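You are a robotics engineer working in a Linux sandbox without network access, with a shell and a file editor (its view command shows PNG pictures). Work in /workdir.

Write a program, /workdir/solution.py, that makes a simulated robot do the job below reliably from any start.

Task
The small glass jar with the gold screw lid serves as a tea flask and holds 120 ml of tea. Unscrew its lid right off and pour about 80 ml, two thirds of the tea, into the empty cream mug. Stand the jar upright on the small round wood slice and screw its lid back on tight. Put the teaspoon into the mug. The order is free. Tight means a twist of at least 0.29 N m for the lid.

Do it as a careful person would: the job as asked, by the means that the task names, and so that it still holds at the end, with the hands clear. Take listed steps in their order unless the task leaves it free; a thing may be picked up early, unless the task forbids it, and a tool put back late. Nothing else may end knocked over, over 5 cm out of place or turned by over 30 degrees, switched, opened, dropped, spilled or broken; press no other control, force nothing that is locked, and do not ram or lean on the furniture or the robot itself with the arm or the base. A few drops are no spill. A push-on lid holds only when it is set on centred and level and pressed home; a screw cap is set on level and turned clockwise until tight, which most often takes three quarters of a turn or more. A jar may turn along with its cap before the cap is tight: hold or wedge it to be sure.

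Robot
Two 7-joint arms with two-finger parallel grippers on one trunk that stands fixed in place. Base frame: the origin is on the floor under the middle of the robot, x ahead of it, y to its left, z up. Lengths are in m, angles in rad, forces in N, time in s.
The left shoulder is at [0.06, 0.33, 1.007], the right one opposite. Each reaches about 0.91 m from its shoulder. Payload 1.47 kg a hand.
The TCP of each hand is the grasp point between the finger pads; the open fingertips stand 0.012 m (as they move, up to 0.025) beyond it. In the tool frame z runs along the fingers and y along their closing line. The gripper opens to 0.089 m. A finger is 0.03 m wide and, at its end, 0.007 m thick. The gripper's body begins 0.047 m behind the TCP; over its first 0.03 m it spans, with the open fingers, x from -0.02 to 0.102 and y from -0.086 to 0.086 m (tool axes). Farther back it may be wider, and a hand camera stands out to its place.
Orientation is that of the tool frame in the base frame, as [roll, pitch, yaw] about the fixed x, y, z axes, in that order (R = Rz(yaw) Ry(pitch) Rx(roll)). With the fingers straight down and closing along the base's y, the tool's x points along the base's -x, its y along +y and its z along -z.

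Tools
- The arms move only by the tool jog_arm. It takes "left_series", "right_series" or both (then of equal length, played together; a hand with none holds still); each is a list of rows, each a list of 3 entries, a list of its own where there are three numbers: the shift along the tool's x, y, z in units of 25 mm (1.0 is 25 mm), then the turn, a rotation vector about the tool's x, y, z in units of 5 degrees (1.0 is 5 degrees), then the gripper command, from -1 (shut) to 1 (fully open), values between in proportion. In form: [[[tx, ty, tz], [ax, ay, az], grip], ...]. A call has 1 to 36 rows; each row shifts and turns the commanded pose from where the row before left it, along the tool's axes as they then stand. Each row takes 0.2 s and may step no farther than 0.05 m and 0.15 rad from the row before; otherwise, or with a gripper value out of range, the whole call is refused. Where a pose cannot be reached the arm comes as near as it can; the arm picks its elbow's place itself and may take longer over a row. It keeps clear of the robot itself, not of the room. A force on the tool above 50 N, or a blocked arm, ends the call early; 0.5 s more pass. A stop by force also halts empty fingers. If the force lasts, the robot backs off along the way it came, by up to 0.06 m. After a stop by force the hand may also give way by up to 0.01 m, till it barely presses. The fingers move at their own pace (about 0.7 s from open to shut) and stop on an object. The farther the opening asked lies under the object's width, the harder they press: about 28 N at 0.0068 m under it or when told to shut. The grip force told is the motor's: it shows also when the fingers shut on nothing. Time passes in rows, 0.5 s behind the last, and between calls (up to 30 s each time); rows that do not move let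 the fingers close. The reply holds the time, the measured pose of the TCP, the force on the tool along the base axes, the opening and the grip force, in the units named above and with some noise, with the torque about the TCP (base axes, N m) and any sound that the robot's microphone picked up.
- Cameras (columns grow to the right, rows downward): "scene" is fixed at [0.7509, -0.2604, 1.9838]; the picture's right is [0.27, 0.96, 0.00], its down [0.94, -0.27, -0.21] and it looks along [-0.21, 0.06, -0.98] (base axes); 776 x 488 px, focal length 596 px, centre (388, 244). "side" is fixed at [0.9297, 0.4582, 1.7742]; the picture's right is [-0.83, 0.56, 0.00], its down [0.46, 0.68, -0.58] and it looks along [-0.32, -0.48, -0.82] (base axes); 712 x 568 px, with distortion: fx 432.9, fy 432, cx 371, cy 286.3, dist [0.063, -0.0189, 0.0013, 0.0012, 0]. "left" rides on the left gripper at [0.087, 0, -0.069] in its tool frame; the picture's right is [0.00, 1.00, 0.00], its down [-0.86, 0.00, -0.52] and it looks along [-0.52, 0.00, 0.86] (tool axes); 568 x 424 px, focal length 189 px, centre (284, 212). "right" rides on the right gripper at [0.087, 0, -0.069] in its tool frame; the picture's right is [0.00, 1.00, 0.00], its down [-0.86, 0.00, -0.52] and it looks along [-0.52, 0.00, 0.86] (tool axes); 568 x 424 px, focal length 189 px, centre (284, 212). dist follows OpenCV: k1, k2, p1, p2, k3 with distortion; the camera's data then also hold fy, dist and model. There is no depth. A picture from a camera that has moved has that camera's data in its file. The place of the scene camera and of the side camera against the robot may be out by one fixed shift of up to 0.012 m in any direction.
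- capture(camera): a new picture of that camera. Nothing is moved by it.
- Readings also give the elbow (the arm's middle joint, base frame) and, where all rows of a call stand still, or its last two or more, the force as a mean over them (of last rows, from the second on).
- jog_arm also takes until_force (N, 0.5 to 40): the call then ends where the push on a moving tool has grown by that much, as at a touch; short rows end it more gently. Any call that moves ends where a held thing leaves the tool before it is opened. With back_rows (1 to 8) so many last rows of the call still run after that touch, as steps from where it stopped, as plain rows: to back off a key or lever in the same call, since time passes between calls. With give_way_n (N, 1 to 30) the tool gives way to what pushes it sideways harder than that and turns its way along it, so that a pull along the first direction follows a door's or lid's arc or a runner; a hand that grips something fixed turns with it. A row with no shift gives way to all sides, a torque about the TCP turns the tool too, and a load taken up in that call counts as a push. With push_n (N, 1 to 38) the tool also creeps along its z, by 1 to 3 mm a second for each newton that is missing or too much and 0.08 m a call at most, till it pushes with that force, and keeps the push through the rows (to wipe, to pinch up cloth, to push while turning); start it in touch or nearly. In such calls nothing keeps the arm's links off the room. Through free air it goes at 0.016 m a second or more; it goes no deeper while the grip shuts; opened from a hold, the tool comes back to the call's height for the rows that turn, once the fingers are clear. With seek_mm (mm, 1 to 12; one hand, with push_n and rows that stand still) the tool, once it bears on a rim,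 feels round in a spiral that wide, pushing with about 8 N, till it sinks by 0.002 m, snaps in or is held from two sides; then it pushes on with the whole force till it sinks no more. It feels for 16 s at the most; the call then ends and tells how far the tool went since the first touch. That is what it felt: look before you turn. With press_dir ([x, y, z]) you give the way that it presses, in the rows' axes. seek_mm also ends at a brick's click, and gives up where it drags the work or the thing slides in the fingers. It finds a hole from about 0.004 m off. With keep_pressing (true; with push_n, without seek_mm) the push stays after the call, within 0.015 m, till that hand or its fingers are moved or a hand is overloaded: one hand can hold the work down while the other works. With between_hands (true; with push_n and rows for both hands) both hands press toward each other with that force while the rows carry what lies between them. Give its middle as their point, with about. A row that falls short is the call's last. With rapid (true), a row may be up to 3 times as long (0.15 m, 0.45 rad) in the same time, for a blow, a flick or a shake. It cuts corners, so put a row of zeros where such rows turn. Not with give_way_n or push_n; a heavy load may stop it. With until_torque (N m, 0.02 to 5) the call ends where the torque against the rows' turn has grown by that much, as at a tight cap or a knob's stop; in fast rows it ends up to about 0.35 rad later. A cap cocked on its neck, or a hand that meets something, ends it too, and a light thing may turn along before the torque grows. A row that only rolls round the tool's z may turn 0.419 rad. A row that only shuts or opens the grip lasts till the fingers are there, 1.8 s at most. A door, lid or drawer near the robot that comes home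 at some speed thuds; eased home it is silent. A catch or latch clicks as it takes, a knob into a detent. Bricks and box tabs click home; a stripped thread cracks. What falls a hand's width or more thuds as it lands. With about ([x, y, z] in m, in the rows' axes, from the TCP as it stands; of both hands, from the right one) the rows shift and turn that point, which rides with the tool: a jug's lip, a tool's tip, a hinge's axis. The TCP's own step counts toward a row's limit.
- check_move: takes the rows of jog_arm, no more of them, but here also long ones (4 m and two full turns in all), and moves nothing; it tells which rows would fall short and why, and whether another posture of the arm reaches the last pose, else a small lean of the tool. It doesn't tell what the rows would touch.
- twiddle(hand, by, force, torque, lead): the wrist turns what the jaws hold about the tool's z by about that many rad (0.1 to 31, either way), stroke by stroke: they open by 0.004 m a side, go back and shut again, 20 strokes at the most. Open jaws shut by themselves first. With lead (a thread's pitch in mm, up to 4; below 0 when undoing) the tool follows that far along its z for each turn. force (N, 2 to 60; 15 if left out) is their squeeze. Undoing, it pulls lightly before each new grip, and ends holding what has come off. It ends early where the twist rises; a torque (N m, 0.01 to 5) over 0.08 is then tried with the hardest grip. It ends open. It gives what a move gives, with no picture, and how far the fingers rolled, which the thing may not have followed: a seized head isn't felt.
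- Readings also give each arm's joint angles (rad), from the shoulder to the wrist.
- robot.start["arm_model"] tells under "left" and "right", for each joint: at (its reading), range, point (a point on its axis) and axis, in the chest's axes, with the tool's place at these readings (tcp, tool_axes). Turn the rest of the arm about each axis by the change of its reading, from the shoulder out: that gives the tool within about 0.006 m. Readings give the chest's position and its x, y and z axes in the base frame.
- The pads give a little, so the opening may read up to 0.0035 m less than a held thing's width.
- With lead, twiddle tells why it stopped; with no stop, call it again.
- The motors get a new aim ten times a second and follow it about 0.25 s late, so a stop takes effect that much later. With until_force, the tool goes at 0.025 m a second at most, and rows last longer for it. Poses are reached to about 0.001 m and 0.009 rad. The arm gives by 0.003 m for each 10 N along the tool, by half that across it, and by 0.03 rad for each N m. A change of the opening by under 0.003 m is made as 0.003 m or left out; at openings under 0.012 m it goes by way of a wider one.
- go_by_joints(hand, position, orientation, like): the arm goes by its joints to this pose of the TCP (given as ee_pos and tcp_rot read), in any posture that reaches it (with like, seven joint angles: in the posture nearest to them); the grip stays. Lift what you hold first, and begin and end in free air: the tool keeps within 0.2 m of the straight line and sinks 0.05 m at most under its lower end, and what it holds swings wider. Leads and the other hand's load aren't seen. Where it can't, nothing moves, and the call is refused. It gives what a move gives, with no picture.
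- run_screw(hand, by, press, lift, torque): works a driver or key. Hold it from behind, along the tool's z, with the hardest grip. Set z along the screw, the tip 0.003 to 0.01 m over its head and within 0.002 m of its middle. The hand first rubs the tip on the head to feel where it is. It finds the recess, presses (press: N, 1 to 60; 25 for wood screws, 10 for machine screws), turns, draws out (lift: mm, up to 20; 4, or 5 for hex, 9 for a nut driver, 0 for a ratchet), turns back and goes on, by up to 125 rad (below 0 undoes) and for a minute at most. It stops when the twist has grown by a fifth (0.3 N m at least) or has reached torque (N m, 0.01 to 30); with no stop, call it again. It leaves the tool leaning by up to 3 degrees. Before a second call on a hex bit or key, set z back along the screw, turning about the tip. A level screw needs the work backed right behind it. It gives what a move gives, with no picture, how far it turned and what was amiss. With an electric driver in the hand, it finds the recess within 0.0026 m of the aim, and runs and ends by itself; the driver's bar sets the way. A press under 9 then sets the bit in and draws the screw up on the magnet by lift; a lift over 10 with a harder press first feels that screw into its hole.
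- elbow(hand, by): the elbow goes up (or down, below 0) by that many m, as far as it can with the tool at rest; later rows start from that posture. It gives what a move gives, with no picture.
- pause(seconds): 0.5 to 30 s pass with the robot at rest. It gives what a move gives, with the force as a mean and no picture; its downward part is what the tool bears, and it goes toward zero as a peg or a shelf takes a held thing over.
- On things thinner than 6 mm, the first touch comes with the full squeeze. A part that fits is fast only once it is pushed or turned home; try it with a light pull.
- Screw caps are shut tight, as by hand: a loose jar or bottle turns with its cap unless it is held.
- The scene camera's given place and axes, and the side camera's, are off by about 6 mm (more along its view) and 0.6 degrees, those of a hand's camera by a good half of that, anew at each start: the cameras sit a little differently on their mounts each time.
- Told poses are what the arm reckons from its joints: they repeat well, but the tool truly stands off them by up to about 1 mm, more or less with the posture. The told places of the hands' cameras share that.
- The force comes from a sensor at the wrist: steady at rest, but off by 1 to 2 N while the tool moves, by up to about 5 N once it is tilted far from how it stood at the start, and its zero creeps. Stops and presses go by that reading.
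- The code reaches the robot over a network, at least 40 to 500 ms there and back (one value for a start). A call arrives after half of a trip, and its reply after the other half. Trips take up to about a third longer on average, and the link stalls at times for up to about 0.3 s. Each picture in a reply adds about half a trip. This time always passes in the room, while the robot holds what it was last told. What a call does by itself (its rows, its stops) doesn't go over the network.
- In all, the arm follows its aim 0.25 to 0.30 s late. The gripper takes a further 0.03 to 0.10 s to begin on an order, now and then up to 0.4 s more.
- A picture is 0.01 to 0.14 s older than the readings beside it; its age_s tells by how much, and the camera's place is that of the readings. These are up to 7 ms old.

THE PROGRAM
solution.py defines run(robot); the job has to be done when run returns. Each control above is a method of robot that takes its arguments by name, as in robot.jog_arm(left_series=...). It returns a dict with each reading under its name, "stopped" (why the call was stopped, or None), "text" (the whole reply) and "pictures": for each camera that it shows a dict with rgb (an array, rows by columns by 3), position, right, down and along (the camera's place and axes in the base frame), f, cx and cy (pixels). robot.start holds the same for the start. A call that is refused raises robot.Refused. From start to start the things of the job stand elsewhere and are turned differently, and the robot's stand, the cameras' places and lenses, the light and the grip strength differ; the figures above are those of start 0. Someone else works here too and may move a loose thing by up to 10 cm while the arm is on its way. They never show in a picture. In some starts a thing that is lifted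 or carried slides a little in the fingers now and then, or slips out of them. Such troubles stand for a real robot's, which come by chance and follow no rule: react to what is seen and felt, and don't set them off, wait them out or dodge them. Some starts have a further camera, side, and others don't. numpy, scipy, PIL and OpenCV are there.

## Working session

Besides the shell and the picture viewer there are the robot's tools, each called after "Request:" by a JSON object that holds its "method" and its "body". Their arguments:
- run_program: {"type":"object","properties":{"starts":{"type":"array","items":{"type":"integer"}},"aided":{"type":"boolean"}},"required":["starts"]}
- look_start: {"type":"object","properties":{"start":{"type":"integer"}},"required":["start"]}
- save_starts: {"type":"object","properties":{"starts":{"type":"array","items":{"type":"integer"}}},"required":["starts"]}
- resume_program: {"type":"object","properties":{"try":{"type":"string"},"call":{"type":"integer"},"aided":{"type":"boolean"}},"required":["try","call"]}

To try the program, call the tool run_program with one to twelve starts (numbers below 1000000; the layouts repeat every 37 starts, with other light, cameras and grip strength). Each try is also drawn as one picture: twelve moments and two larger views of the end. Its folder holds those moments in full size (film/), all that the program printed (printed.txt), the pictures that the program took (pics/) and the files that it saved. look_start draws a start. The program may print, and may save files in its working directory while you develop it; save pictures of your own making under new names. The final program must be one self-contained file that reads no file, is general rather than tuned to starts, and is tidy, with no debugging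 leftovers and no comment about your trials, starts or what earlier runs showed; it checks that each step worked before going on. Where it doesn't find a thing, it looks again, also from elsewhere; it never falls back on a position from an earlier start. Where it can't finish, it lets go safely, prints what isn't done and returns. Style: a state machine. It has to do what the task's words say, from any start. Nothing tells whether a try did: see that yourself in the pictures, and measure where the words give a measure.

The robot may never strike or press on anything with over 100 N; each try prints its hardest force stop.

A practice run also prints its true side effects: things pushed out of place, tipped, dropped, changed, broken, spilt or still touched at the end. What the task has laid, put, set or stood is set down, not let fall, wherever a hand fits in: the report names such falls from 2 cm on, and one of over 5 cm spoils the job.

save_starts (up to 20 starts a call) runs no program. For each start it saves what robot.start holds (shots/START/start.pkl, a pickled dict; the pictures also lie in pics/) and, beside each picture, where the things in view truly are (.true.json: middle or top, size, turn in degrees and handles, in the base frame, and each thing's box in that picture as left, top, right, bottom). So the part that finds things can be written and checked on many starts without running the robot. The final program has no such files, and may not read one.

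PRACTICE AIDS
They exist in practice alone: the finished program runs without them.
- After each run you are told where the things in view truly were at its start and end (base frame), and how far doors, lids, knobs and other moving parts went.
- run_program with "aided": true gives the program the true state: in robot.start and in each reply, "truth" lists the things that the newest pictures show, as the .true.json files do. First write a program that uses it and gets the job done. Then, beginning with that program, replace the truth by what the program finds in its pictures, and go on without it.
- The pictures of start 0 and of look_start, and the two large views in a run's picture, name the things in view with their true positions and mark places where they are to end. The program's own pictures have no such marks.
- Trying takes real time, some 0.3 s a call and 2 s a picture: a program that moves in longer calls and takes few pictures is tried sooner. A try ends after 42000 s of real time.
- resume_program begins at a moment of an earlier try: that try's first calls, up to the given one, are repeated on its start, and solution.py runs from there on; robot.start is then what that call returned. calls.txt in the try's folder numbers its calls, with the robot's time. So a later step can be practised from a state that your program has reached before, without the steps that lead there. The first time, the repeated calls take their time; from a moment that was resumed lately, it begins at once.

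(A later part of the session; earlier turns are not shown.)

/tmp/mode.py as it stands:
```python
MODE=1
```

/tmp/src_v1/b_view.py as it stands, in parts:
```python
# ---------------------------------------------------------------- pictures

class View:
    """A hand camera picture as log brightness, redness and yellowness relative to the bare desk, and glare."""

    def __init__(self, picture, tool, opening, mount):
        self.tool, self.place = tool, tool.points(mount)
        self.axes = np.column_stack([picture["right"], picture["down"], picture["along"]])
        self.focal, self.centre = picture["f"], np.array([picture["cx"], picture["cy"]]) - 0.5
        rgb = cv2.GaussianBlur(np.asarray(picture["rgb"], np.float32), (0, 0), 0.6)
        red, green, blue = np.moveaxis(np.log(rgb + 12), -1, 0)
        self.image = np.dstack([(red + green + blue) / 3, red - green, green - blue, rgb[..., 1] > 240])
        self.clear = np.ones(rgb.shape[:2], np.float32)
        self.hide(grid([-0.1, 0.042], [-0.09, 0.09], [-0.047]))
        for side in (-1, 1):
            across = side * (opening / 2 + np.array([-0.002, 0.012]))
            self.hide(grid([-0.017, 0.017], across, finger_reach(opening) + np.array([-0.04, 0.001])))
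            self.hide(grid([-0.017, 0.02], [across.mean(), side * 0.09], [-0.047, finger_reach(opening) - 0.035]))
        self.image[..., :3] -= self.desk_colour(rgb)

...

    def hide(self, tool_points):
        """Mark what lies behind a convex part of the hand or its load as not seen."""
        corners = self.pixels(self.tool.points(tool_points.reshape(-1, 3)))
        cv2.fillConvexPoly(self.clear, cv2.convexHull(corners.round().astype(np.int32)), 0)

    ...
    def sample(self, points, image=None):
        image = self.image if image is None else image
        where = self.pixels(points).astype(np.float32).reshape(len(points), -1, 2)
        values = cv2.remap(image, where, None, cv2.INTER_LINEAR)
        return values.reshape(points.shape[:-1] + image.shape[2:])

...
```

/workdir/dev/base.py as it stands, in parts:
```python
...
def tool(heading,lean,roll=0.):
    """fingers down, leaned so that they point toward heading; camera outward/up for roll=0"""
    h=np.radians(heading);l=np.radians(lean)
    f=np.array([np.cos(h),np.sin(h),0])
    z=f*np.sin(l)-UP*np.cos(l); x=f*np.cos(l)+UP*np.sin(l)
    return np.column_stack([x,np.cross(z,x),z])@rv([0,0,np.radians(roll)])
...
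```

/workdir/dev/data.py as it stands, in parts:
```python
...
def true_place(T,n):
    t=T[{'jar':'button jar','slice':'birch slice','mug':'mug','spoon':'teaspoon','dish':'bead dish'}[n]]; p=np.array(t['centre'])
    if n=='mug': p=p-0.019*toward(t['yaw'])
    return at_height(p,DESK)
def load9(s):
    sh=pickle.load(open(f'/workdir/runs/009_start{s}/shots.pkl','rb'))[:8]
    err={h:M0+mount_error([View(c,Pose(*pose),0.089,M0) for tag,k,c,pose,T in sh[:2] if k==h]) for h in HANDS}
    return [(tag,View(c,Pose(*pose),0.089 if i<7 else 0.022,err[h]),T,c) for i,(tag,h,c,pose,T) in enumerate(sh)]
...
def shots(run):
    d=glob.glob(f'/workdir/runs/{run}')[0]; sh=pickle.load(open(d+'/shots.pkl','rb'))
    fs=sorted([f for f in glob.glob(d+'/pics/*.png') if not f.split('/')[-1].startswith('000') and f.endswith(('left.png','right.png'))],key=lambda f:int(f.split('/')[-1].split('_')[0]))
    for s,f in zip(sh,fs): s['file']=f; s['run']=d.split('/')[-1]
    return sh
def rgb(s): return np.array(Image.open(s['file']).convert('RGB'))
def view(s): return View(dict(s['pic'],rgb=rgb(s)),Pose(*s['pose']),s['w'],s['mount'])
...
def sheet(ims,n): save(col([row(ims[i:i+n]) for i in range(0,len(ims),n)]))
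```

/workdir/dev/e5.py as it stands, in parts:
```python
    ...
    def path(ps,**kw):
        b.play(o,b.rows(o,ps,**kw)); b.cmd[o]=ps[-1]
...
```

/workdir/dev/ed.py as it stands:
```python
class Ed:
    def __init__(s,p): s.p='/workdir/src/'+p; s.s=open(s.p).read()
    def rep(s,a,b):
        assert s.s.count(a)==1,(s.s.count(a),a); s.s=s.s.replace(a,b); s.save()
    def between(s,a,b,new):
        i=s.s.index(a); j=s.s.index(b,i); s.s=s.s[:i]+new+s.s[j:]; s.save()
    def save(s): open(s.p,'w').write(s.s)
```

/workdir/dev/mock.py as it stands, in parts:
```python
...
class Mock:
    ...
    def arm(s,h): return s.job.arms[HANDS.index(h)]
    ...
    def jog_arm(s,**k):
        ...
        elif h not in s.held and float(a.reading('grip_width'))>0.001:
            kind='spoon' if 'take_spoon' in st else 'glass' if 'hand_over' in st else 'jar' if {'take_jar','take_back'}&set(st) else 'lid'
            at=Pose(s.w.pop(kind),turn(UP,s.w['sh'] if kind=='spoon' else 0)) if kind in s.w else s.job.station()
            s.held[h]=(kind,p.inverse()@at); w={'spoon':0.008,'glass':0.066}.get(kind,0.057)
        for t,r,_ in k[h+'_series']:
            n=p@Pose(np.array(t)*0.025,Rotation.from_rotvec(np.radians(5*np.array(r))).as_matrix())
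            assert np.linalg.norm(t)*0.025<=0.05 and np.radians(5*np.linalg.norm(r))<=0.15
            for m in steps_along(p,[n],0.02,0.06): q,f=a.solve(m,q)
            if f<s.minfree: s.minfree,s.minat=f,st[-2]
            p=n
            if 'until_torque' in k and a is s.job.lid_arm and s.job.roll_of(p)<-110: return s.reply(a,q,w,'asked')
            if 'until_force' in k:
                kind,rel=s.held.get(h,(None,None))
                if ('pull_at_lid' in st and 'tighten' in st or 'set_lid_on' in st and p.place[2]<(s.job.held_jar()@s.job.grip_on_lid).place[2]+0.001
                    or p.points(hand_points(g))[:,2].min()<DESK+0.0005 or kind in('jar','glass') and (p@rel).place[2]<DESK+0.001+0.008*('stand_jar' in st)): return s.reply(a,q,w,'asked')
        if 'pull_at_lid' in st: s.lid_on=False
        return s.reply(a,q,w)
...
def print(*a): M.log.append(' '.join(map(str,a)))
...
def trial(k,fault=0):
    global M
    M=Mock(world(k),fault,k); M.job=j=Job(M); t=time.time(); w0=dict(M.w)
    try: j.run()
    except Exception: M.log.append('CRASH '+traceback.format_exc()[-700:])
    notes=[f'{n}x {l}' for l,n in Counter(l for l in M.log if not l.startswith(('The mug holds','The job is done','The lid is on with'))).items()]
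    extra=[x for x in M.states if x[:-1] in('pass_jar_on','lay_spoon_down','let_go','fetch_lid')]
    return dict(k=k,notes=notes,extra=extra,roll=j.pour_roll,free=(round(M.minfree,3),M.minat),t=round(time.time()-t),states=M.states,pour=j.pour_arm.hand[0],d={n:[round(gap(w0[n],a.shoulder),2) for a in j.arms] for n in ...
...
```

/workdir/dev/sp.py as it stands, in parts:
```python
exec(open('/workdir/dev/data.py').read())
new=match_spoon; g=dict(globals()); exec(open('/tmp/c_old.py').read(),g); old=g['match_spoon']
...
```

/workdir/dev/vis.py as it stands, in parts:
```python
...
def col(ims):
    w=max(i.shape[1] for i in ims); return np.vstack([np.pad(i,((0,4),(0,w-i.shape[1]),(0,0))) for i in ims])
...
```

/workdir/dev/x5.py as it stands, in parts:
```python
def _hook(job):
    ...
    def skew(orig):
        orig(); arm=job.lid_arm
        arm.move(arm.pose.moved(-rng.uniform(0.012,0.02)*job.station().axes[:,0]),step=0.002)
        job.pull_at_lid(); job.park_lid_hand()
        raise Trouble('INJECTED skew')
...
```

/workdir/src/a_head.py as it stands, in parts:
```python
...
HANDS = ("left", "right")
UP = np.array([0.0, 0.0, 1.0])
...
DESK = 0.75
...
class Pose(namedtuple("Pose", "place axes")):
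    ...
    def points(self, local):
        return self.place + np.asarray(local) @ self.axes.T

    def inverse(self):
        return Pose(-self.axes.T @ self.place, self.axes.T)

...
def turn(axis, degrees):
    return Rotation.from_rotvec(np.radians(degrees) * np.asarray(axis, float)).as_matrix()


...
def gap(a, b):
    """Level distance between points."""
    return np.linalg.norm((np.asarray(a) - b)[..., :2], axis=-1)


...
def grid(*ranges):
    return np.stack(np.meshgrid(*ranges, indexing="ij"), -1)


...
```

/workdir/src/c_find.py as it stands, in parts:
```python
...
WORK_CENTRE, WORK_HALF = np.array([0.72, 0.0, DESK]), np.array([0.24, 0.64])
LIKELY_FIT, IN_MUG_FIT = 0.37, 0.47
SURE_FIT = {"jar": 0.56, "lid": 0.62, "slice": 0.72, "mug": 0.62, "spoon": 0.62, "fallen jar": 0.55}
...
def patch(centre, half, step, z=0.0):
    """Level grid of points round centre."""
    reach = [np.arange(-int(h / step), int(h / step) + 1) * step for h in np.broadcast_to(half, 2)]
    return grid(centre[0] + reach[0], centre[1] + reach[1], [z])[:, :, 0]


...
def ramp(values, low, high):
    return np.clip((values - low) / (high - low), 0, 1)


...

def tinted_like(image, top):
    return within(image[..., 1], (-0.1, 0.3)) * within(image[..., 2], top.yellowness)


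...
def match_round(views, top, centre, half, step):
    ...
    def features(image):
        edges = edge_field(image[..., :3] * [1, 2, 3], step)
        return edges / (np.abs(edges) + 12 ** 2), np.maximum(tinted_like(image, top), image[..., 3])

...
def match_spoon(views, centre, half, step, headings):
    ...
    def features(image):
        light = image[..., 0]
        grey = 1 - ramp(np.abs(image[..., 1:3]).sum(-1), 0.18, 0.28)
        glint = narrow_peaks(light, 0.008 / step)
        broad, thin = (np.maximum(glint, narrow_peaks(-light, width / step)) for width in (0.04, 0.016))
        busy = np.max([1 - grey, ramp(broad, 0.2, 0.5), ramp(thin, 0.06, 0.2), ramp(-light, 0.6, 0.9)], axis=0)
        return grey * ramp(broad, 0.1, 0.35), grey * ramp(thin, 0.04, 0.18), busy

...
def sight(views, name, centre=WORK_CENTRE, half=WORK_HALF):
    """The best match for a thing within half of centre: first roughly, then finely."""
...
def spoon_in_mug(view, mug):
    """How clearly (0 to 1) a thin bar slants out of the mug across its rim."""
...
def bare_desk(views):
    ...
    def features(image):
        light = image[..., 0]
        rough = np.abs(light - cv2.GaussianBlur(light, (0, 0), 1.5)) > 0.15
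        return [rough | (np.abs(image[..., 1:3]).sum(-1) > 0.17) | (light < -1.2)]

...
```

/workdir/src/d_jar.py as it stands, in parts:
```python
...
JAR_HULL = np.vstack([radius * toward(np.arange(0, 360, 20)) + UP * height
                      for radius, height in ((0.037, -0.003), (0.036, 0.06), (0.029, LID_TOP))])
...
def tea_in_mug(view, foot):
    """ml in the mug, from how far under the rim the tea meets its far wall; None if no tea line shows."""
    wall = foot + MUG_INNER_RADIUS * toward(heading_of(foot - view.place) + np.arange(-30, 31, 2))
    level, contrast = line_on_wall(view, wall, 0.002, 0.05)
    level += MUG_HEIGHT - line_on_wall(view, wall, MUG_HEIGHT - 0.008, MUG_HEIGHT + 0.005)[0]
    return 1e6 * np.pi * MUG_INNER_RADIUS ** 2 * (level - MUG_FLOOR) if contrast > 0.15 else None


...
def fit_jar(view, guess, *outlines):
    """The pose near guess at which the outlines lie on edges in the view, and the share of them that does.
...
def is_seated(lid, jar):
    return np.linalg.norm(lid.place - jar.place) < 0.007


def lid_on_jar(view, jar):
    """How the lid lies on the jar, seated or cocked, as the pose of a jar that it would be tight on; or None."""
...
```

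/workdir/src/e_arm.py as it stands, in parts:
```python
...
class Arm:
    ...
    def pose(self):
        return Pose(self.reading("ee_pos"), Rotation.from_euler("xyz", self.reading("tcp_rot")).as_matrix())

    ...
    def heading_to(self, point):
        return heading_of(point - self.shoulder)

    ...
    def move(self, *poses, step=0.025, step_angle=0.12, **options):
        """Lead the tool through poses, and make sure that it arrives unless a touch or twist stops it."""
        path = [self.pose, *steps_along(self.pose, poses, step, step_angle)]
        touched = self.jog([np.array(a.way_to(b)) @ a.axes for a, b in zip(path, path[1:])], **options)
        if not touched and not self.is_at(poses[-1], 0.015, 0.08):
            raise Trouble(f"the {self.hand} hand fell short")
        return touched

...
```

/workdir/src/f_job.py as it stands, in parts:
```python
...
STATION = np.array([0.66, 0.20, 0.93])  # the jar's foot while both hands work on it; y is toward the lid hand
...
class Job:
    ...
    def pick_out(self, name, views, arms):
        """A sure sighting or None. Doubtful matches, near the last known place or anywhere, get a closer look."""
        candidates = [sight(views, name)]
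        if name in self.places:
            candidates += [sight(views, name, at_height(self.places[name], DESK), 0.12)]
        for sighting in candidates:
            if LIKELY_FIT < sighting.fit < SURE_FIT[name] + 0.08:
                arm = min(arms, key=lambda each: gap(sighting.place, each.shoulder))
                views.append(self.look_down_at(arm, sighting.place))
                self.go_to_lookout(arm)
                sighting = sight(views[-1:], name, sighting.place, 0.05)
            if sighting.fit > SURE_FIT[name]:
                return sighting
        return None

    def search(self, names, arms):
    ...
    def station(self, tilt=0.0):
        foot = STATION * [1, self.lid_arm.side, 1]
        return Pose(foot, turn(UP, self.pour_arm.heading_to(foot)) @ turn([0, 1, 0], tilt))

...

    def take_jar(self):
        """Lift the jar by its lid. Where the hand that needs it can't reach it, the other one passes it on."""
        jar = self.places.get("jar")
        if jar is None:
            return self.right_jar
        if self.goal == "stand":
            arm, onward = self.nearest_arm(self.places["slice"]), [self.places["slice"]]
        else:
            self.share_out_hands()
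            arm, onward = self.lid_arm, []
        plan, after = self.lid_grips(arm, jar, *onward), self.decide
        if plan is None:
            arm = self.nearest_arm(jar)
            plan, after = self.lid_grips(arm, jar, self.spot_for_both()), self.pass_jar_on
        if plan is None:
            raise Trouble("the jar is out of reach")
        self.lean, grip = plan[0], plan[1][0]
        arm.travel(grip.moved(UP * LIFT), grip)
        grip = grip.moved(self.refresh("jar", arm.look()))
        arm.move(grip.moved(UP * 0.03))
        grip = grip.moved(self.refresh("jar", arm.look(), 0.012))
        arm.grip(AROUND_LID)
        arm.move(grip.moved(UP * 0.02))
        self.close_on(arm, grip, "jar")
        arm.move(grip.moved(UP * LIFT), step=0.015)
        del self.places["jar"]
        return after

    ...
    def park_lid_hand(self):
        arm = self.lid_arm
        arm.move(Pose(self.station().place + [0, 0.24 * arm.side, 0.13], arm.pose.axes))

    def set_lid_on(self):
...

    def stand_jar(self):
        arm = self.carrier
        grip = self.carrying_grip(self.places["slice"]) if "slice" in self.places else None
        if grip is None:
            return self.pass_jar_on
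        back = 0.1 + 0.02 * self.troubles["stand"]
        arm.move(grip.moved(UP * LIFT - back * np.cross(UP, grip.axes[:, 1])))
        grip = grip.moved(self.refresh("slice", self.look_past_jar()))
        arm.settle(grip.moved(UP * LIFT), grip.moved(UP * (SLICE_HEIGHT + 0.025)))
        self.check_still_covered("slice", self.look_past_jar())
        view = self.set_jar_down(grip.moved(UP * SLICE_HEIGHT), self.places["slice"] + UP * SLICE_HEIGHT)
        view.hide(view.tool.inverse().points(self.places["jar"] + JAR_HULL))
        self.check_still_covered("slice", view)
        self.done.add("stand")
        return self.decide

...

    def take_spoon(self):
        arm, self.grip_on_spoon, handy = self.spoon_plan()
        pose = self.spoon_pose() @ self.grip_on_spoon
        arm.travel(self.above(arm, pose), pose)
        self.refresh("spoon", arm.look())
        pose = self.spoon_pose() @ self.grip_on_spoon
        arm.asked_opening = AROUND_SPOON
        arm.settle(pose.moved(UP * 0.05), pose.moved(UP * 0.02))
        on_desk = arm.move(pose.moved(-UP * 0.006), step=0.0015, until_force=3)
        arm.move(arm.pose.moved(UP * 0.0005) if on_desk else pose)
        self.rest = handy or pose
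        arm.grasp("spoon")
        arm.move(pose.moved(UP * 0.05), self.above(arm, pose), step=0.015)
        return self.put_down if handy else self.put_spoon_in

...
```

```bash
cd /workdir && cat > /tmp/oe.py <<'E'
exec(open('/workdir/dev/data.py').read())
import os
G=float(sys.argv[1])
def gv(s,g):
    return View(dict(s['pic'],rgb=np.clip(rgb(s)*g,0,255)),Pose(*s['pose']),s['w'],s['mount'])
from collections import defaultdict
R=defaultdict(list)
ds=[d for d in sorted(glob.glob('/workdir/runs/02[036]*')) if os.path.exists(d+'/shots.pkl')][::2]
for d in ds:
    sh=shots(d.split('/')[-1]); sv=[s for s in sh if s['state']=='survey'][:5]
    g={h:G*185/np.median([rgb(s)[150:220] for s in sv[:4] if s['hand']==h]) for h in HANDS}
    def chk(key,vs,n,T,*a):
        p=true_place(T,n); r=sight(vs,n,*((p,a[0]) if a else ())); R[key].append(round(float(r.fit),2) if gap(r.place,p)<0.015 else -round(float(r.fit),2))
    for h in HANDS:
        vs=[gv(s,g[h] if s['hand']==h else 1) for s in sv[:4]]
        for n in('jar','mug','slice','spoon'): chk(f'survey {h[0]} {n}',vs,n,sv[3]['truth'])
    def first(st,i=0):
        l=[s for s in sh if s['state']==st]; s=l[i]; return gv(s,g[s['hand']]),s['truth'],s
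    try:
        v,T,s=first('survey',4); chk('close mug',[v],'mug',T,0.12)
        v,T,s=first('take_jar'); chk('close jar',[v],'jar',T,0.12)
        v,T,s=first('take_spoon'); chk('close spoon',[v],'spoon',T,0.12)
        v,T,s=first('stand_jar'); v.hide(v.tool.inverse().points(np.array(T['button jar']['centre'])-UP*0.044+JAR_HULL)); chk('close slice',[v],'slice',T,0.12)
        v,T,s=first('put_spoon_in',-1); R['in mug'].append(round(float(spoon_in_mug(v,true_place(T,'mug'))),2))
        v,T,s=first('pour',1); jar,f=fit_jar(v,v.tool@Pose(*s['jih']),collar_outline,mouth_outline); R['fit jar'].append(round(float(f),2)); R['jar err'].append(round(float(np.linalg.norm(jar.points(UP*0.044)-T['button jar']['centre'])*1000)))
        v.hide((v.tool.inverse()@jar).points(JAR_HULL)); chk('pour mug',[v],'mug',T,0.12); m=sight([view(s)],'mug',true_place(T,'mug'),0.01).place
        R['tea'].append(round((tea_in_mug(v,m) or 0)-(tea_in_mug(view(s),m) or 0)))
        v,T,s=first('tighten'); j=v.tool@Pose(*s['jih']); l=lid_on_jar(v,j); R['seated'].append(int(l is not None and is_seated(l,j)))
    except IndexError: pass
print('GAIN',G)
for k,v in R.items(): print(k.ljust(15),' '.join(str(x).replace('0.','.') for x in v))
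E
python3 /tmp/oe.py 1.5 > /tmp/o1 2>&1 & python3 /tmp/oe.py 2.0 > /tmp/o2 2>&1; wait; cat /tmp/o1 /tmp/o2
```

```text
GAIN 1.5
survey l jar    .76 .79 .76 .76 .71 .73 .81 .78 .76 .74 .69 .88 .7
survey l mug    .79 .91 .88 .85 .83 .89 -.48 .82 .85 .9 .88 .89 .9
survey l slice  .92 .91 .92 .86 .91 .93 .94 .86 .91 .89 .9 .89 .87
survey l spoon  .36 -.43 .43 .4 .83 .44 -.38 -.35 .68 -.42 -.39 .8 -.36
survey r jar    .77 .76 .76 .75 .7 .73 .81 .79 .76 .74 .7 .88 .7
survey r mug    .82 .89 .89 .87 .84 .9 .88 .75 .84 .9 .84 .87 .91
survey r slice  .93 .84 .92 .81 .8 .84 .93 .77 .83 .8 .66 .89 .86
survey r spoon  .82 .84 .84 .81 .84 .68 .69 .87 .71 .82 .88 .82 .79
close mug       .77 -.5 .62 -.33 .79 .9 .46 .8 .8 .56 .79 .89 .81
close jar       .83 .71 .74 .71 .77 .77 .76 .74 .87 .55 .58 .71 .85
close spoon     .87 .83 .88 .23 .89 .33 -.0 .02 .8 .88 .4 .78 .76
close slice     .9 .93 .81 .7 .71 .81 .93 .79 .9 .42 .85 .93
in mug          .63 .82 .78 .66 .97 .88 .79 .73 .69 .76 .73 .78
fit jar         .68 .64 .65 .6 .69 .67 .61 .65 .64 .65 .65 .7
jar err         1 2 3 1 2 3 2 1 1 1 3 2
pour mug        .67 .57 .7 .67 .75 .77 -.27 -.24 .79 .77 .83 .86
tea             1 2 2 2 2 2 1 3 2 0 4 2
seated          1 1 1 1 1 1 1 1 1 1 1 1
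GAIN 2.0
survey l jar    .76 .79 .76 .76 .71 .73 .81 .78 .76 .74 .69 .88 .69
survey l mug    .71 .8 .86 .81 .8 .84 .82 .8 .81 .79 .83 .83 .79
survey l slice  .75 .87 .8 .79 .86 .89 .9 .72 .9 .75 .86 .58 .53
survey l spoon  .34 -.43 -.32 .36 .67 -.32 -.38 -.35 .59 -.42 -.39 .55 -.35
survey r jar    .73 .76 .75 .77 .66 .73 .79 .77 .73 .74 .71 .83 .66
survey r mug    .8 .78 .87 .71 .84 .82 .86 .77 .77 .87 .63 .86 .9
survey r slice  .87 .57 .64 .67 .66 -.52 .54 .68 -.49 .61 .42 .67 .72
survey r spoon  .82 .84 .84 .8 .83 .68 .66 .86 .72 .82 .88 .81 .79
close mug       .73 .38 .57 .38 .73 .52 .37 .77 .68 .58 .71 .86 .71
close jar       .81 .65 .57 .64 .59 .67 .75 .53 .79 .49 .53 .53 .76
close spoon     .27 .12 .2 .23 .78 .31 -.0 .12 .7 .2 .15 .49 .21
close slice     .59 .6 .53 .54 .51 .47 .67 .52 .47 .63 .35 .49
in mug          .61 .8 .76 .69 .98 .89 .82 .73 .71 .78 .67 .8
fit jar         .6 .62 .64 .6 .68 .6 .52 .62 .65 .62 .57 .46
jar err         1 2 3 1 2 3 2 1 0 2 3 2
pour mug        .47 .73 .67 .47 .66 .65 .68 .58 .64 .69 .51 .57
tea             2 5 3 4 3 6 4 5 5 2 25 6
seated          1 1 1 1 1 1 1 1 1 1 1 1
```

```bash
cd /workdir && python3 - <<'E'
exec(open('/workdir/dev/data.py').read())
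import os
A=[]
ds=[d for d in sorted(glob.glob('/workdir/runs/02[0368]*')) if os.path.exists(d+'/shots.pkl')]
for d in ds:
    for s in [s for s in shots(d.split('/')[-1]) if s['state']=='survey'][:4:2]:
        im=rgb(s).astype(float); v=view(s)
        def tint(p): l=np.log(p+12); return [l[0]-l[1],l[1]-l[2]]
        desk=np.median(im[150:210].reshape(-1,3),0)
        F=v.sample(v.tool.points(grid(np.linspace(-0.01,0.01,9),[-s['w']/2,s['w']/2],np.linspace(-0.02,0.005,9))),np.float32(im)).reshape(-1,3).mean(0)
        A.append([*desk,*tint(desk),*F,*tint(F*1.7)])
A=np.array(A); ok=A[:,0]<248; print(len(A),ok.sum()); print(np.percentile(A[ok],[0,10,50,90,100],axis=0)); print(np.percentile(A[ok,3:5]-A[ok,8:10],[0,10,50,90,100],axis=0).T); print(A[~ok])
ims=[]
for d in ds[::2][2:8]:
    sh=shots(d.split('/')[-1]); s=[s for s in sh if s['state']=='take_spoon'][0]; v=view(s); P=patch(true_place(s['truth'],'spoon'),0.09,0.0009,DESK+0.009)
    g=185/np.median([rgb(x)[150:220] for x in sh[4:8] if x['hand']==s['hand']])
    ims.append(col([v.sample(P,np.uint8(np.clip(rgb(s)*g*G,0,255))) for G in(1,1.5,2)]))
sheet(ims,6)
E
```

```text
64 53
[[173.    157.    136.      0.043   0.065  26.367  20.947  16.117   0.079   0.091]
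 [197.2   176.2   155.      0.06    0.078  28.934  23.527  18.995   0.121   0.119]
 [220.    196.    173.      0.096   0.121  34.804  28.45   22.289   0.163   0.179]
 [233.    216.8   192.      0.126   0.148  39.598  32.385  26.013   0.191   0.204]
 [244.    224.    196.      0.149   0.164  41.15   33.842  30.174   0.23    0.223]]
[[-0.106 -0.08  -0.063 -0.049 -0.029]
 [-0.072 -0.064 -0.055 -0.036 -0.025]]
[[251.    229.    203.      0.087   0.114  41.476  33.537  27.149   0.179   0.171]
 [253.    212.    182.      0.168   0.144  38.841  29.161  22.595   0.237   0.2  ]
 [251.    230.    204.      0.083   0.114  42.213  34.271  27.774   0.176   0.171]
 [254.    254.    241.      0.      0.05   48.05   44.64   38.706   0.064   0.122]
 [254.    230.    191.      0.095   0.176  45.998  34.906  26.15    0.235   0.234]
 [255.    253.    221.      0.008   0.129  42.019  35.482  28.015   0.143   0.193]
 [254.    254.    240.      0.      0.054  48.128  44.622  38.688   0.066   0.122]
 [255.    253.    221.      0.008   0.129  42.129  35.939  28.403   0.134   0.193]
 [251.    229.    203.      0.087   0.114  41.485  33.502  27.053   0.18    0.173]
 [254.    254.    240.      0.      0.054  48.182  44.724  38.781   0.065   0.122]
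 [254.    226.    197.      0.111   0.13   41.953  33.417  26.693   0.191   0.182]]
```

View /tmp/m.png

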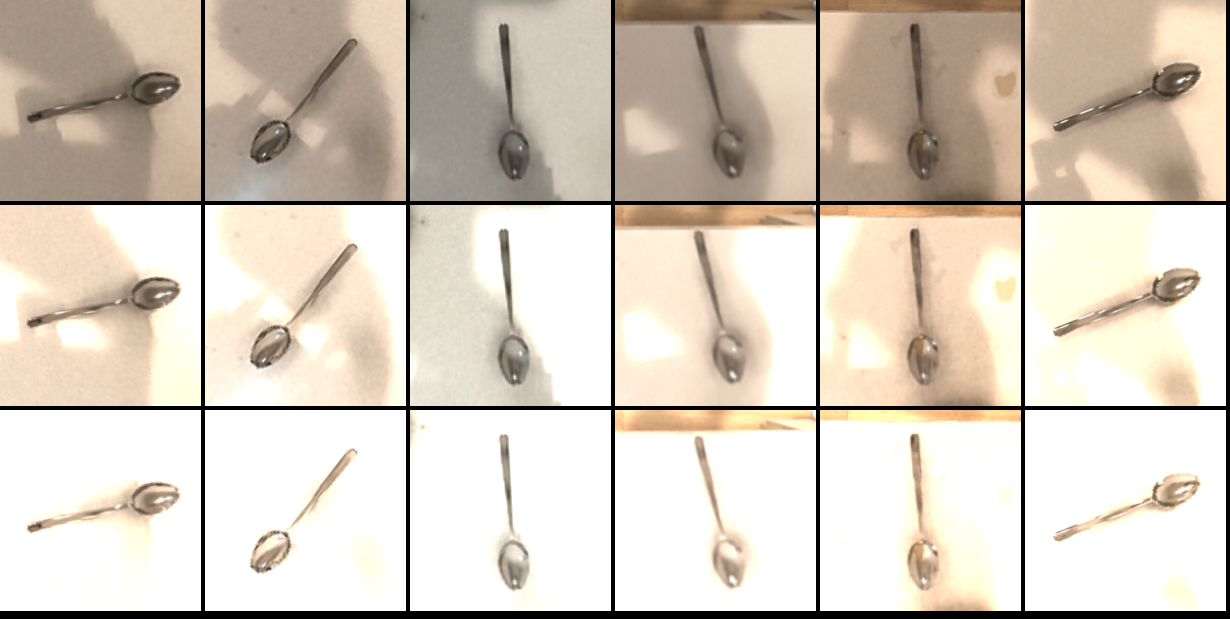

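```bash
cd /workdir && python3 /tmp/oe.py 1.0 > /tmp/o10 2>&1 & cd /workdir; python3 /tmp/oe.py 1.25 > /tmp/o125 2>&1; wait; python3 - <<'E'
exec(open('/workdir/dev/ed.py').read())
e=Ed('b_view.py')
e.between('        self.image[..., :3] -= self.desk_colour(rgb)','    def hide','''        self.image[..., :3] -= self.desk_colour(rgb, opening)
        tint = self.image[..., 1:3]
        tint[(rgb[..., :2] >= BURNT_OUT) & (tint < 0)] = 0

    def desk_colour(self, rgb, opening):
        """The commonest tint among the bright, even parts of the picture. If they are burnt out, the pads tell it."""
        light = self.image[..., 0]
        even = (np.abs(light - cv2.blur(light, (9, 9))) < 0.02) & (self.clear > 0)
        level = np.percentile(light[even], 80)
        bright = even & (light > level - 0.35)
        unburnt = bright & (rgb.max(-1) < BURNT_OUT)
        if unburnt.sum() > 0.5 * bright.sum():
            return np.float32([level, *np.median(self.image[unburnt, 1:3], axis=0)])
        pads = grid(np.linspace(-0.01, 0.01, 9), [-opening / 2, opening / 2], np.linspace(-0.02, 0.005, 9))
        colour = np.median(self.sample(self.tool.points(pads), rgb).reshape(-1, 3), axis=0)
        return np.float32([level, *(-0.8 * np.diff(np.log(colour + 1)) - 0.06)])

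''')
e.rep('''# ---------------------------------------------------------------- pictures
''','''# ---------------------------------------------------------------- pictures

BURNT_OUT = 250  # pixel value

''')
e.rep("pads = grid(np.linspace(-0.01, 0.01, 9), [-opening / 2, opening / 2], np.linspace(-0.02, 0.005, 9))","pads = grid(np.linspace(-0.01, 0.01, 9), (opening / 2 + 0.003) * np.array([-1, 1]), np.linspace(-0.02, 0, 9))")
E
cat > /tmp/cmp.py <<'E'
import sys,numpy as np
T=[{l[:15]:np.array(l[15:].split(),float) for l in open(f).read().split('\n')[1:] if l} for f in sys.argv[1:]]
for k in T[0]: print(k,' | '.join('%s m%.2f'%(' '.join('%5.2f'%x for x in (np.sort(t[k])[:2] if k.strip() not in('tea','jar err') else np.sort(t[k])[[0,-1]])),np.median(t[k])) for t in T))
E
python3 /tmp/oe.py 1.5 > /tmp/n1 2>&1 & python3 /tmp/oe.py 2.0 > /tmp/n2 2>&1; wait; python3 /tmp/cmp.py /tmp/o1 /tmp/n1 /tmp/o2 /tmp/n2
```

```text
survey l jar     0.69  0.70 m0.76 |  0.69  0.69 m0.76 |  0.69  0.69 m0.76 |  0.66  0.69 m0.76
survey l mug    -0.48  0.79 m0.88 |  0.73  0.80 m0.84 |  0.71  0.79 m0.81 |  0.54  0.55 m0.71
survey l slice   0.86  0.86 m0.91 |  0.75  0.80 m0.89 |  0.53  0.58 m0.80 |  0.47  0.54 m0.76
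survey l spoon  -0.43 -0.42 m0.36 |  0.66  0.71 m0.82 | -0.43 -0.42 m-0.32 |  0.49  0.50 m0.65
survey r jar     0.70  0.70 m0.76 |  0.68  0.68 m0.74 |  0.66  0.66 m0.74 |  0.62  0.64 m0.70
survey r mug     0.75  0.82 m0.87 |  0.79  0.81 m0.86 |  0.63  0.71 m0.82 |  0.55  0.60 m0.78
survey r slice   0.66  0.77 m0.84 |  0.60  0.73 m0.79 | -0.52 -0.49 m0.64 | -0.60 -0.52 m0.52
survey r spoon   0.68  0.69 m0.82 |  0.72  0.74 m0.85 |  0.66  0.68 m0.82 |  0.70  0.72 m0.84
close mug       -0.50 -0.33 m0.79 |  0.70  0.74 m0.79 |  0.37  0.38 m0.68 |  0.45  0.46 m0.67
close jar        0.55  0.58 m0.74 |  0.54  0.57 m0.71 |  0.49  0.53 m0.64 |  0.47  0.48 m0.56
close spoon     -0.00  0.02 m0.78 |  0.76  0.79 m0.87 | -0.00  0.12 m0.21 |  0.50  0.64 m0.74
close slice      0.42  0.70 m0.83 |  0.64  0.66 m0.80 |  0.35  0.47 m0.53 | -0.28 -0.24 m0.31
in mug           0.63  0.66 m0.77 |  0.63  0.66 m0.77 |  0.61  0.67 m0.77 |  0.58  0.67 m0.74
fit jar          0.60  0.61 m0.65 |  0.61  0.63 m0.68 |  0.46  0.52 m0.61 |  0.47  0.50 m0.62
jar err          1.00  3.00 m2.00 |  1.00  3.00 m1.50 |  0.00  3.00 m2.00 |  0.00  3.00 m2.00
pour mug        -0.27 -0.24 m0.72 |  0.61  0.61 m0.73 |  0.47  0.47 m0.65 |  0.35  0.35 m0.50
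tea              0.00  4.00 m2.00 |  0.00  4.00 m2.00 |  2.00 25.00 m4.50 |  2.00 25.00 m4.50
seated           1.00  1.00 m1.00 |  1.00  1.00 m1.00 |  1.00  1.00 m1.00 |  1.00  1.00 m1.00
```

```bash
cd /workdir; python3 /tmp/oe.py 1.0 > /tmp/n10 2>&1 & python3 /tmp/oe.py 1.25 > /tmp/n125 2>&1; wait; python3 /tmp/cmp.py /tmp/o10 /tmp/n10 /tmp/o125 /tmp/n125
```

```text
survey l jar     0.69  0.71 m0.76 |  0.69  0.71 m0.76 |  0.69  0.71 m0.76 |  0.69  0.71 m0.76
survey l mug     0.82  0.83 m0.87 |  0.82  0.83 m0.87 |  0.80  0.81 m0.87 |  0.79  0.80 m0.86
survey l slice   0.87  0.89 m0.92 |  0.87  0.89 m0.92 |  0.87  0.89 m0.92 |  0.85  0.89 m0.92
survey l spoon   0.71  0.74 m0.84 |  0.71  0.74 m0.84 |  0.65  0.71 m0.84 |  0.71  0.72 m0.84
survey r jar     0.69  0.71 m0.76 |  0.69  0.71 m0.76 |  0.69  0.71 m0.76 |  0.69  0.70 m0.75
survey r mug     0.82  0.83 m0.87 |  0.82  0.83 m0.87 |  0.82  0.83 m0.87 |  0.82  0.83 m0.87
survey r slice   0.87  0.89 m0.92 |  0.87  0.89 m0.92 |  0.87  0.89 m0.92 |  0.87  0.89 m0.92
survey r spoon   0.71  0.74 m0.84 |  0.71  0.74 m0.85 |  0.71  0.73 m0.84 |  0.71  0.74 m0.85
close mug        0.73  0.77 m0.83 |  0.74  0.77 m0.83 |  0.70  0.75 m0.80 |  0.70  0.75 m0.80
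close jar        0.55  0.61 m0.85 |  0.55  0.61 m0.84 | -0.67  0.62 m0.81 |  0.56  0.59 m0.81
close spoon      0.79  0.80 m0.89 |  0.79  0.80 m0.89 |  0.79  0.80 m0.86 |  0.78  0.79 m0.89
close slice      0.78  0.88 m0.93 |  0.78  0.88 m0.93 |  0.77  0.87 m0.92 |  0.77  0.87 m0.92
in mug           0.62  0.67 m0.73 |  0.62  0.67 m0.73 |  0.63  0.66 m0.76 |  0.63  0.66 m0.76
fit jar          0.64  0.65 m0.69 |  0.64  0.65 m0.69 |  0.64  0.65 m0.68 |  0.62  0.63 m0.68
jar err          0.00  3.00 m1.50 |  0.00  3.00 m1.50 |  0.00  3.00 m1.50 |  1.00  3.00 m1.50
pour mug         0.71  0.72 m0.80 |  0.71  0.72 m0.80 |  0.69  0.70 m0.78 |  0.69  0.69 m0.78
tea              0.00  1.00 m0.00 |  0.00  1.00 m0.00 |  0.00  2.00 m1.00 |  0.00  2.00 m1.00
seated           1.00  1.00 m1.00 |  1.00  1.00 m1.00 |  1.00  1.00 m1.00 |  1.00  1.00 m1.00
```

```bash
cd /workdir; python3 - <<'E'
exec(open('/workdir/dev/ed.py').read())
e=Ed('b_view.py')
e.rep('''        tint = self.image[..., 1:3]
        tint[(rgb[..., :2] >= BURNT_OUT) & (tint < 0)] = 0
''','')
e.rep('''
BURNT_OUT = 250  # pixel value

''','')
e.rep('BURNT_OUT','250')
e=Ed('c_find.py')
e.rep('ramp(np.abs(image[..., 1:3]).sum(-1), 0.18, 0.28)','ramp(colouring(image), 0.18, 0.28)')
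e.rep('(np.abs(image[..., 1:3]).sum(-1) > 0.17)','(colouring(image) > 0.17)')
e.rep('''def tinted_like(image, top):''','''def colouring(image):
    """How far the tint is off the desk's, outside glare."""
    return np.abs(image[..., 1:3]).sum(-1) * (1 - image[..., 3])


def tinted_like(image, top):''')
E
python3 /tmp/oe.py 1.5 > /tmp/p1 2>&1 & python3 /tmp/oe.py 2.0 > /tmp/p2 2>&1; wait; python3 /tmp/oe.py 1.0 > /tmp/p10 2>&1 & python3 /tmp/oe.py 1.25 > /tmp/p125 2>&1; wait; python3 /tmp/cmp.py /tmp/p10 /tmp/p125 /tmp/p1 /tmp/p2
```

```text
survey l jar     0.69  0.71 m0.76 |  0.69  0.71 m0.76 |  0.69  0.70 m0.76 |  0.69  0.69 m0.76
survey l mug     0.82  0.83 m0.87 |  0.80  0.81 m0.87 |  0.79  0.82 m0.88 |  0.71  0.79 m0.81
survey l slice   0.87  0.89 m0.92 |  0.87  0.89 m0.92 |  0.86  0.86 m0.91 |  0.53  0.58 m0.80
survey l spoon   0.71  0.74 m0.84 |  0.71  0.73 m0.84 |  0.66  0.71 m0.82 |  0.49  0.50 m0.65
survey r jar     0.69  0.71 m0.76 |  0.69  0.71 m0.76 |  0.70  0.70 m0.76 |  0.66  0.66 m0.74
survey r mug     0.82  0.83 m0.87 |  0.82  0.83 m0.87 |  0.82  0.83 m0.87 |  0.63  0.71 m0.82
survey r slice   0.87  0.89 m0.92 |  0.87  0.89 m0.92 |  0.66  0.77 m0.84 | -0.52 -0.49 m0.64
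survey r spoon   0.71  0.74 m0.85 |  0.71  0.74 m0.85 |  0.72  0.74 m0.85 |  0.70  0.72 m0.84
close mug        0.73  0.77 m0.83 |  0.70  0.75 m0.80 |  0.71  0.74 m0.79 |  0.52  0.53 m0.73
close jar        0.55  0.61 m0.85 | -0.67  0.62 m0.81 |  0.55  0.58 m0.74 |  0.49  0.53 m0.64
close spoon      0.79  0.80 m0.89 |  0.78  0.79 m0.89 |  0.76  0.79 m0.87 |  0.50  0.66 m0.74
close slice      0.78  0.88 m0.93 |  0.77  0.87 m0.92 |  0.70  0.71 m0.88 |  0.35  0.47 m0.53
in mug           0.62  0.67 m0.73 |  0.63  0.66 m0.76 |  0.63  0.66 m0.77 |  0.61  0.67 m0.77
fit jar          0.64  0.65 m0.69 |  0.62  0.63 m0.68 |  0.61  0.63 m0.68 |  0.47  0.50 m0.62
jar err          0.00  3.00 m1.50 |  1.00  3.00 m1.50 |  1.00  3.00 m1.50 |  0.00  3.00 m2.00
pour mug         0.71  0.72 m0.80 |  0.69  0.70 m0.78 |  0.67  0.67 m0.77 |  0.47  0.47 m0.65
tea              0.00  1.00 m0.00 |  0.00  2.00 m1.00 |  0.00  4.00 m2.00 |  2.00 25.00 m4.50
seated           1.00  1.00 m1.00 |  1.00  1.00 m1.00 |  1.00  1.00 m1.00 |  1.00  1.00 m1.00
```

```bash
cd /workdir; sed -i 's|edges / (np.abs(edges) + 12 \*\* 2), np.maximum(tinted_like(image, top), image\[..., 3\])|edges / (np.abs(edges) + (12 - 8 * glare) ** 2), np.maximum(tinted_like(image, top), glare)|; s|        edges = edge_field(image\[..., :3\] \* \[1, 2, 3\], step)|        edges, glare = edge_field(image[..., :3] * [1, 2, 3], step), image[..., 3]|' src/c_find.py; grep -n glare src/c_find.py; python3 /tmp/oe.py 1.5 > /tmp/q1 2>&1 & python3 /tmp/oe.py 2.0 > /tmp/q2 2>&1; wait; python3 /tmp/cmp.py /tmp/p1 /tmp/q1 /tmp/p2 /tmp/q2 | grep -v -E 'spoon|tea|seated|in mug|jar err|fit jar'; grep slice /tmp/p2 /tmp/q2
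```

```text
36:    """How far the tint is off the desk's, outside glare."""
74:        edges, glare = edge_field(image[..., :3] * [1, 2, 3], step), image[..., 3]
75:        return edges / (np.abs(edges) + (12 - 8 * glare) ** 2), np.maximum(tinted_like(image, top), glare)
survey l jar     0.69  0.70 m0.76 |  0.69  0.71 m0.76 |  0.69  0.69 m0.76 |  0.69  0.69 m0.76
survey l mug     0.79  0.82 m0.88 |  0.80  0.82 m0.88 |  0.71  0.79 m0.81 |  0.75  0.81 m0.84
survey l slice   0.86  0.86 m0.91 |  0.86  0.88 m0.91 |  0.53  0.58 m0.80 |  0.53  0.59 m0.80
survey r jar     0.70  0.70 m0.76 |  0.70  0.70 m0.76 |  0.66  0.66 m0.74 |  0.66  0.67 m0.75
survey r mug     0.82  0.83 m0.87 |  0.82  0.83 m0.88 |  0.63  0.71 m0.82 |  0.65  0.72 m0.84
survey r slice   0.66  0.77 m0.84 |  0.67  0.78 m0.86 | -0.52 -0.49 m0.64 |  0.42  0.49 m0.66
close mug        0.71  0.74 m0.79 |  0.72  0.74 m0.80 |  0.52  0.53 m0.73 |  0.55  0.56 m0.76
close jar        0.55  0.58 m0.74 |  0.55  0.59 m0.76 |  0.49  0.53 m0.64 |  0.49  0.53 m0.65
close slice      0.70  0.71 m0.88 |  0.71  0.72 m0.89 |  0.35  0.47 m0.53 |  0.43  0.52 m0.56
pour mug         0.67  0.67 m0.77 |  0.68  0.68 m0.77 |  0.47  0.47 m0.65 |  0.48  0.50 m0.68
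/tmp/p2:survey l slice  .75 .87 .8 .79 .86 .89 .9 .72 .9 .75 .86 .58 .53
/tmp/p2:survey r slice  .87 .57 .64 .67 .66 -.52 .54 .68 -.49 .61 .42 .67 .72
/tmp/p2:close slice     .59 .6 .53 .54 .51 .47 .67 .52 .47 .63 .35 .49
/tmp/q2:survey l slice  .77 .87 .8 .8 .87 .89 .91 .75 .9 .76 .87 .59 .53
/tmp/q2:survey r slice  .87 .62 .66 .68 .69 .56 .58 .7 .49 .62 .42 .69 .72
/tmp/q2:close slice     .61 .62 .56 .57 .54 .52 .69 .56 .53 .66 .43 .54
```

```bash
cd /workdir; python3 - <<'E'
exec(open('/workdir/dev/ed.py').read())
e=Ed('f_job.py')
if 'WASHED_OUT_FIT' not in e.s:
    e.rep('''        for sighting in candidates:
            if LIKELY_FIT < sighting.fit < SURE_FIT[name] + 0.08:
''','''        for sighting in candidates:
            enough = SURE_FIT[name]
            if LIKELY_FIT < sighting.fit < enough + 0.08:
''')
    e.rep('''                sighting = sight(views[-1:], name, sighting.place, 0.05)
            if sighting.fit > SURE_FIT[name]:
''','''                sighting = sight(views[-1:], name, sighting.place, 0.05)
                if is_washed_out(views[-1], sighting.place):
                    enough = WASHED_OUT_FIT
            if sighting.fit > enough:
''')
    e=Ed('c_find.py')
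    e.rep('LIKELY_FIT, IN_MUG_FIT = 0.37, 0.47','LIKELY_FIT, IN_MUG_FIT, WASHED_OUT_FIT = 0.37, 0.47, 0.5')
    e.rep('''def tinted_like(image, top):''','''def is_washed_out(view, place):
    return view.sample(patch(place, 0.05, 0.005, DESK))[..., 3].mean() > 0.8


def tinted_like(image, top):''')
s=open('dev/mock.py').read()
s=s.replace("'The lid is on with'","'The lid is on by'").replace("'lay_spoon_down'","'put_down','renew_grip'")
open('dev/mock.py','w').write(s)
E
timeout 560 python3 dev/mock.py 0 60 2>&1 | cut -c1-200
```

```text
1 l roll 0.0 (0.0, 'approach_mug') 2 s 
2 l roll 0.0 (0.0, 'approach_mug') 2 s 
3 r roll -0.0 (np.float64(0.042), 'stand_jar') 8 s pass_jar_onR put_downL 
4 l roll 0.0 (np.float64(0.01), 'pour') 5 s pass_jar_onR 
5 r roll -20.0 (np.float64(0.031), 'pour') 17 s pass_jar_onR pass_jar_onL put_downL 
6 l roll 0.0 (0.0, 'approach_mug') 1 s 
10 l roll 0.0 (0.0, 'approach_mug') 1 s 
11 r roll -0.0 (np.float64(0.027), 'pour') 3 s 
12 l roll 20.0 (np.float64(0.038), 'set_lid_on') 2 s 
13 l roll 0.0 (0.0, 'approach_mug') 2 s 
14 l roll 20.0 (np.float64(0.039), 'set_lid_on') 3 s 
15 l roll 0.0 (0.0, 'approach_mug') 1 s 
16 l roll 0.0 (np.float64(0.007), 'pour') 3 s put_downL 
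17 l roll 0.0 (np.float64(0.01), 'pour') 4 s pass_jar_onR 
18 l roll 0.0 (0.0, 'approach_mug') 1 s 
20 l roll 0.0 (np.float64(0.018), 'pour') 3 s 
21 l roll 32.0 (np.float64(0.056), 'unscrew') 3 s 
23 l roll 0.0 (0.0, 'approach_mug') 2 s 
24 r roll -20.0 (np.float64(0.037), 'pour') 2 s 
26 l roll 0.0 (0.0, 'approach_mug') 2 s 
29 l roll 0.0 (0.0, 'approach_mug') 1 s 
30 l roll 0.0 (np.float64(0.02), 'pour') 3 s 
31 l roll 0.0 (0.0, 'approach_mug') 1 s 
32 l roll 20.0 (0.0, 'approach_mug') 3 s 
33 l roll 0.0 (np.float64(0.02), 'pour') 3 s 
34 l roll 0.0 (np.float64(0.023), 'pour') 2 s 
35 l roll 20.0 (0.0, 'approach_mug') 3 s 
36 l roll 0.0 (0.0, 'approach_mug') 2 s 
37 l roll 0.0 (np.float64(0.028), 'pour') 3 s 
38 l roll 0.0 (0.0, 'approach_mug') 2 s 
39 l roll 0.0 (0.0, 'approach_mug') 2 s 
40 r roll -0.0 (np.float64(0.045), 'take_spoon') 11 s pass_jar_onR put_downL 
41 l roll 0.0 (np.float64(0.005), 'pour') 5 s pass_jar_onR 
42 r roll -32.0 (np.float64(0.042), 'take_jar') 15 s pass_jar_onR pass_jar_onL put_downL 
43 l roll 0.0 (0.0, 'approach_mug') 1 s 
45 l roll 20.0 (np.float64(0.03), 'pour') 3 s 
47 l roll 0.0 (0.0, 'approach_mug') 1 s 
49 l roll 20.0 (np.float64(0.038), 'pour') 2 s 
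50 l roll 0.0 (0.0, 'approach_mug') 2 s 
52 l roll 0.0 (0.0, 'approach_mug') 2 s put_downL 
53 l roll 0.0 (0.0, 'put_spoon_in') 2 s 
54 l roll 0.0 (np.float64(0.017), 'pour') 5 s pass_jar_onR 
55 l roll 0.0 (0.0, 'approach_mug') 1 s 
58 r roll -0.0 (np.float64(0.043), 'set_lid_on') 7 s pass_jar_onR pass_jar_onL 
```

```bash
cd /workdir; cat > /tmp/mk.py <<'E'
__name__='x'
exec(open('/workdir/dev/mock.py').read().replace("s.minfree,s.minat=f,st[-2]","s.minfree,s.minat=f,(st[:-1],h,np.round(q,2).tolist())"))
for S in ([0.68,0.18,0.93],[0.66,0.2,0.93]):
    STATION[:]=S
    for k in (1,2,53): builtins.print(S,k,trial(k)['free'])
E
python3 /tmp/mk.py; grep -h 'approach_mug jog r 10' runs/029_start1*/log.txt | sed -E 's/.* q / q /'
```

```text
[0.68, 0.18, 0.93] 1 (0.0, (['park_lid_hand', 'approach_mug'], 'right', [-0.3, 0.63, 0.29, 0.92, -0.17, 1.62, -3.0]))
[0.68, 0.18, 0.93] 2 (np.float64(0.013), (['hand_over'], 'right', [0.21, 0.8, 0.08, 0.53, -0.06, 1.81, -0.45]))
[0.68, 0.18, 0.93] 53 (0.0, (['put_spoon_in'], 'left', [0.04, 1.02, 0.0, 2.07, -0.0, -1.61, -0.0]))
[0.66, 0.2, 0.93] 1 (0.0, (['park_lid_hand', 'approach_mug'], 'right', [-0.28, 0.5, 0.21, 1.1, -0.1, 1.54, -3.0]))
[0.66, 0.2, 0.93] 2 (0.0, (['park_lid_hand', 'approach_mug'], 'right', [-0.41, 0.54, 0.36, 1.07, -0.18, 1.56, -3.0]))
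[0.66, 0.2, 0.93] 53 (0.0, (['put_spoon_in'], 'left', [0.04, 1.02, 0.0, 2.07, -0.0, -1.61, -0.0]))
 q [-0.31, 0.62, 0.31, 0.93, -0.18, 1.61, -3.01] 
 q [-0.32, 0.63, 0.34, 0.92, -0.2, 1.62, -3.01] 
```

```bash
cd /workdir; python3 - <<'E'
exec(open('/workdir/dev/ed.py').read())
e=Ed('f_job.py')
a='''        arm.move(Pose(self.station().place + [0, 0.24 * arm.side, 0.13], arm.pose.axes))
'''
if a in e.s: e.rep(a,'''        place = self.station().place + [0, 0.24 * arm.side, 0.13]
        arm.move(Pose(place, turn(UP, arm.heading_to(place) - arm.heading_to(arm.pose.place)) @ arm.pose.axes))
''')
E
timeout 400 python3 dev/mock.py 0 37 2>&1 | grep -E '\(0\.0,|x ' | cut -c1-200; sed -i 's/uniform(0.012,0.02)/uniform(0.008,0.018)/' dev/x5.py; ./build.sh dev/wrap.py dev/x5.py /tmp/mode.py
```

```text
26 l roll 0.0 (0.0, 'put_spoon_in') 2 s 
1664 solution.py
```

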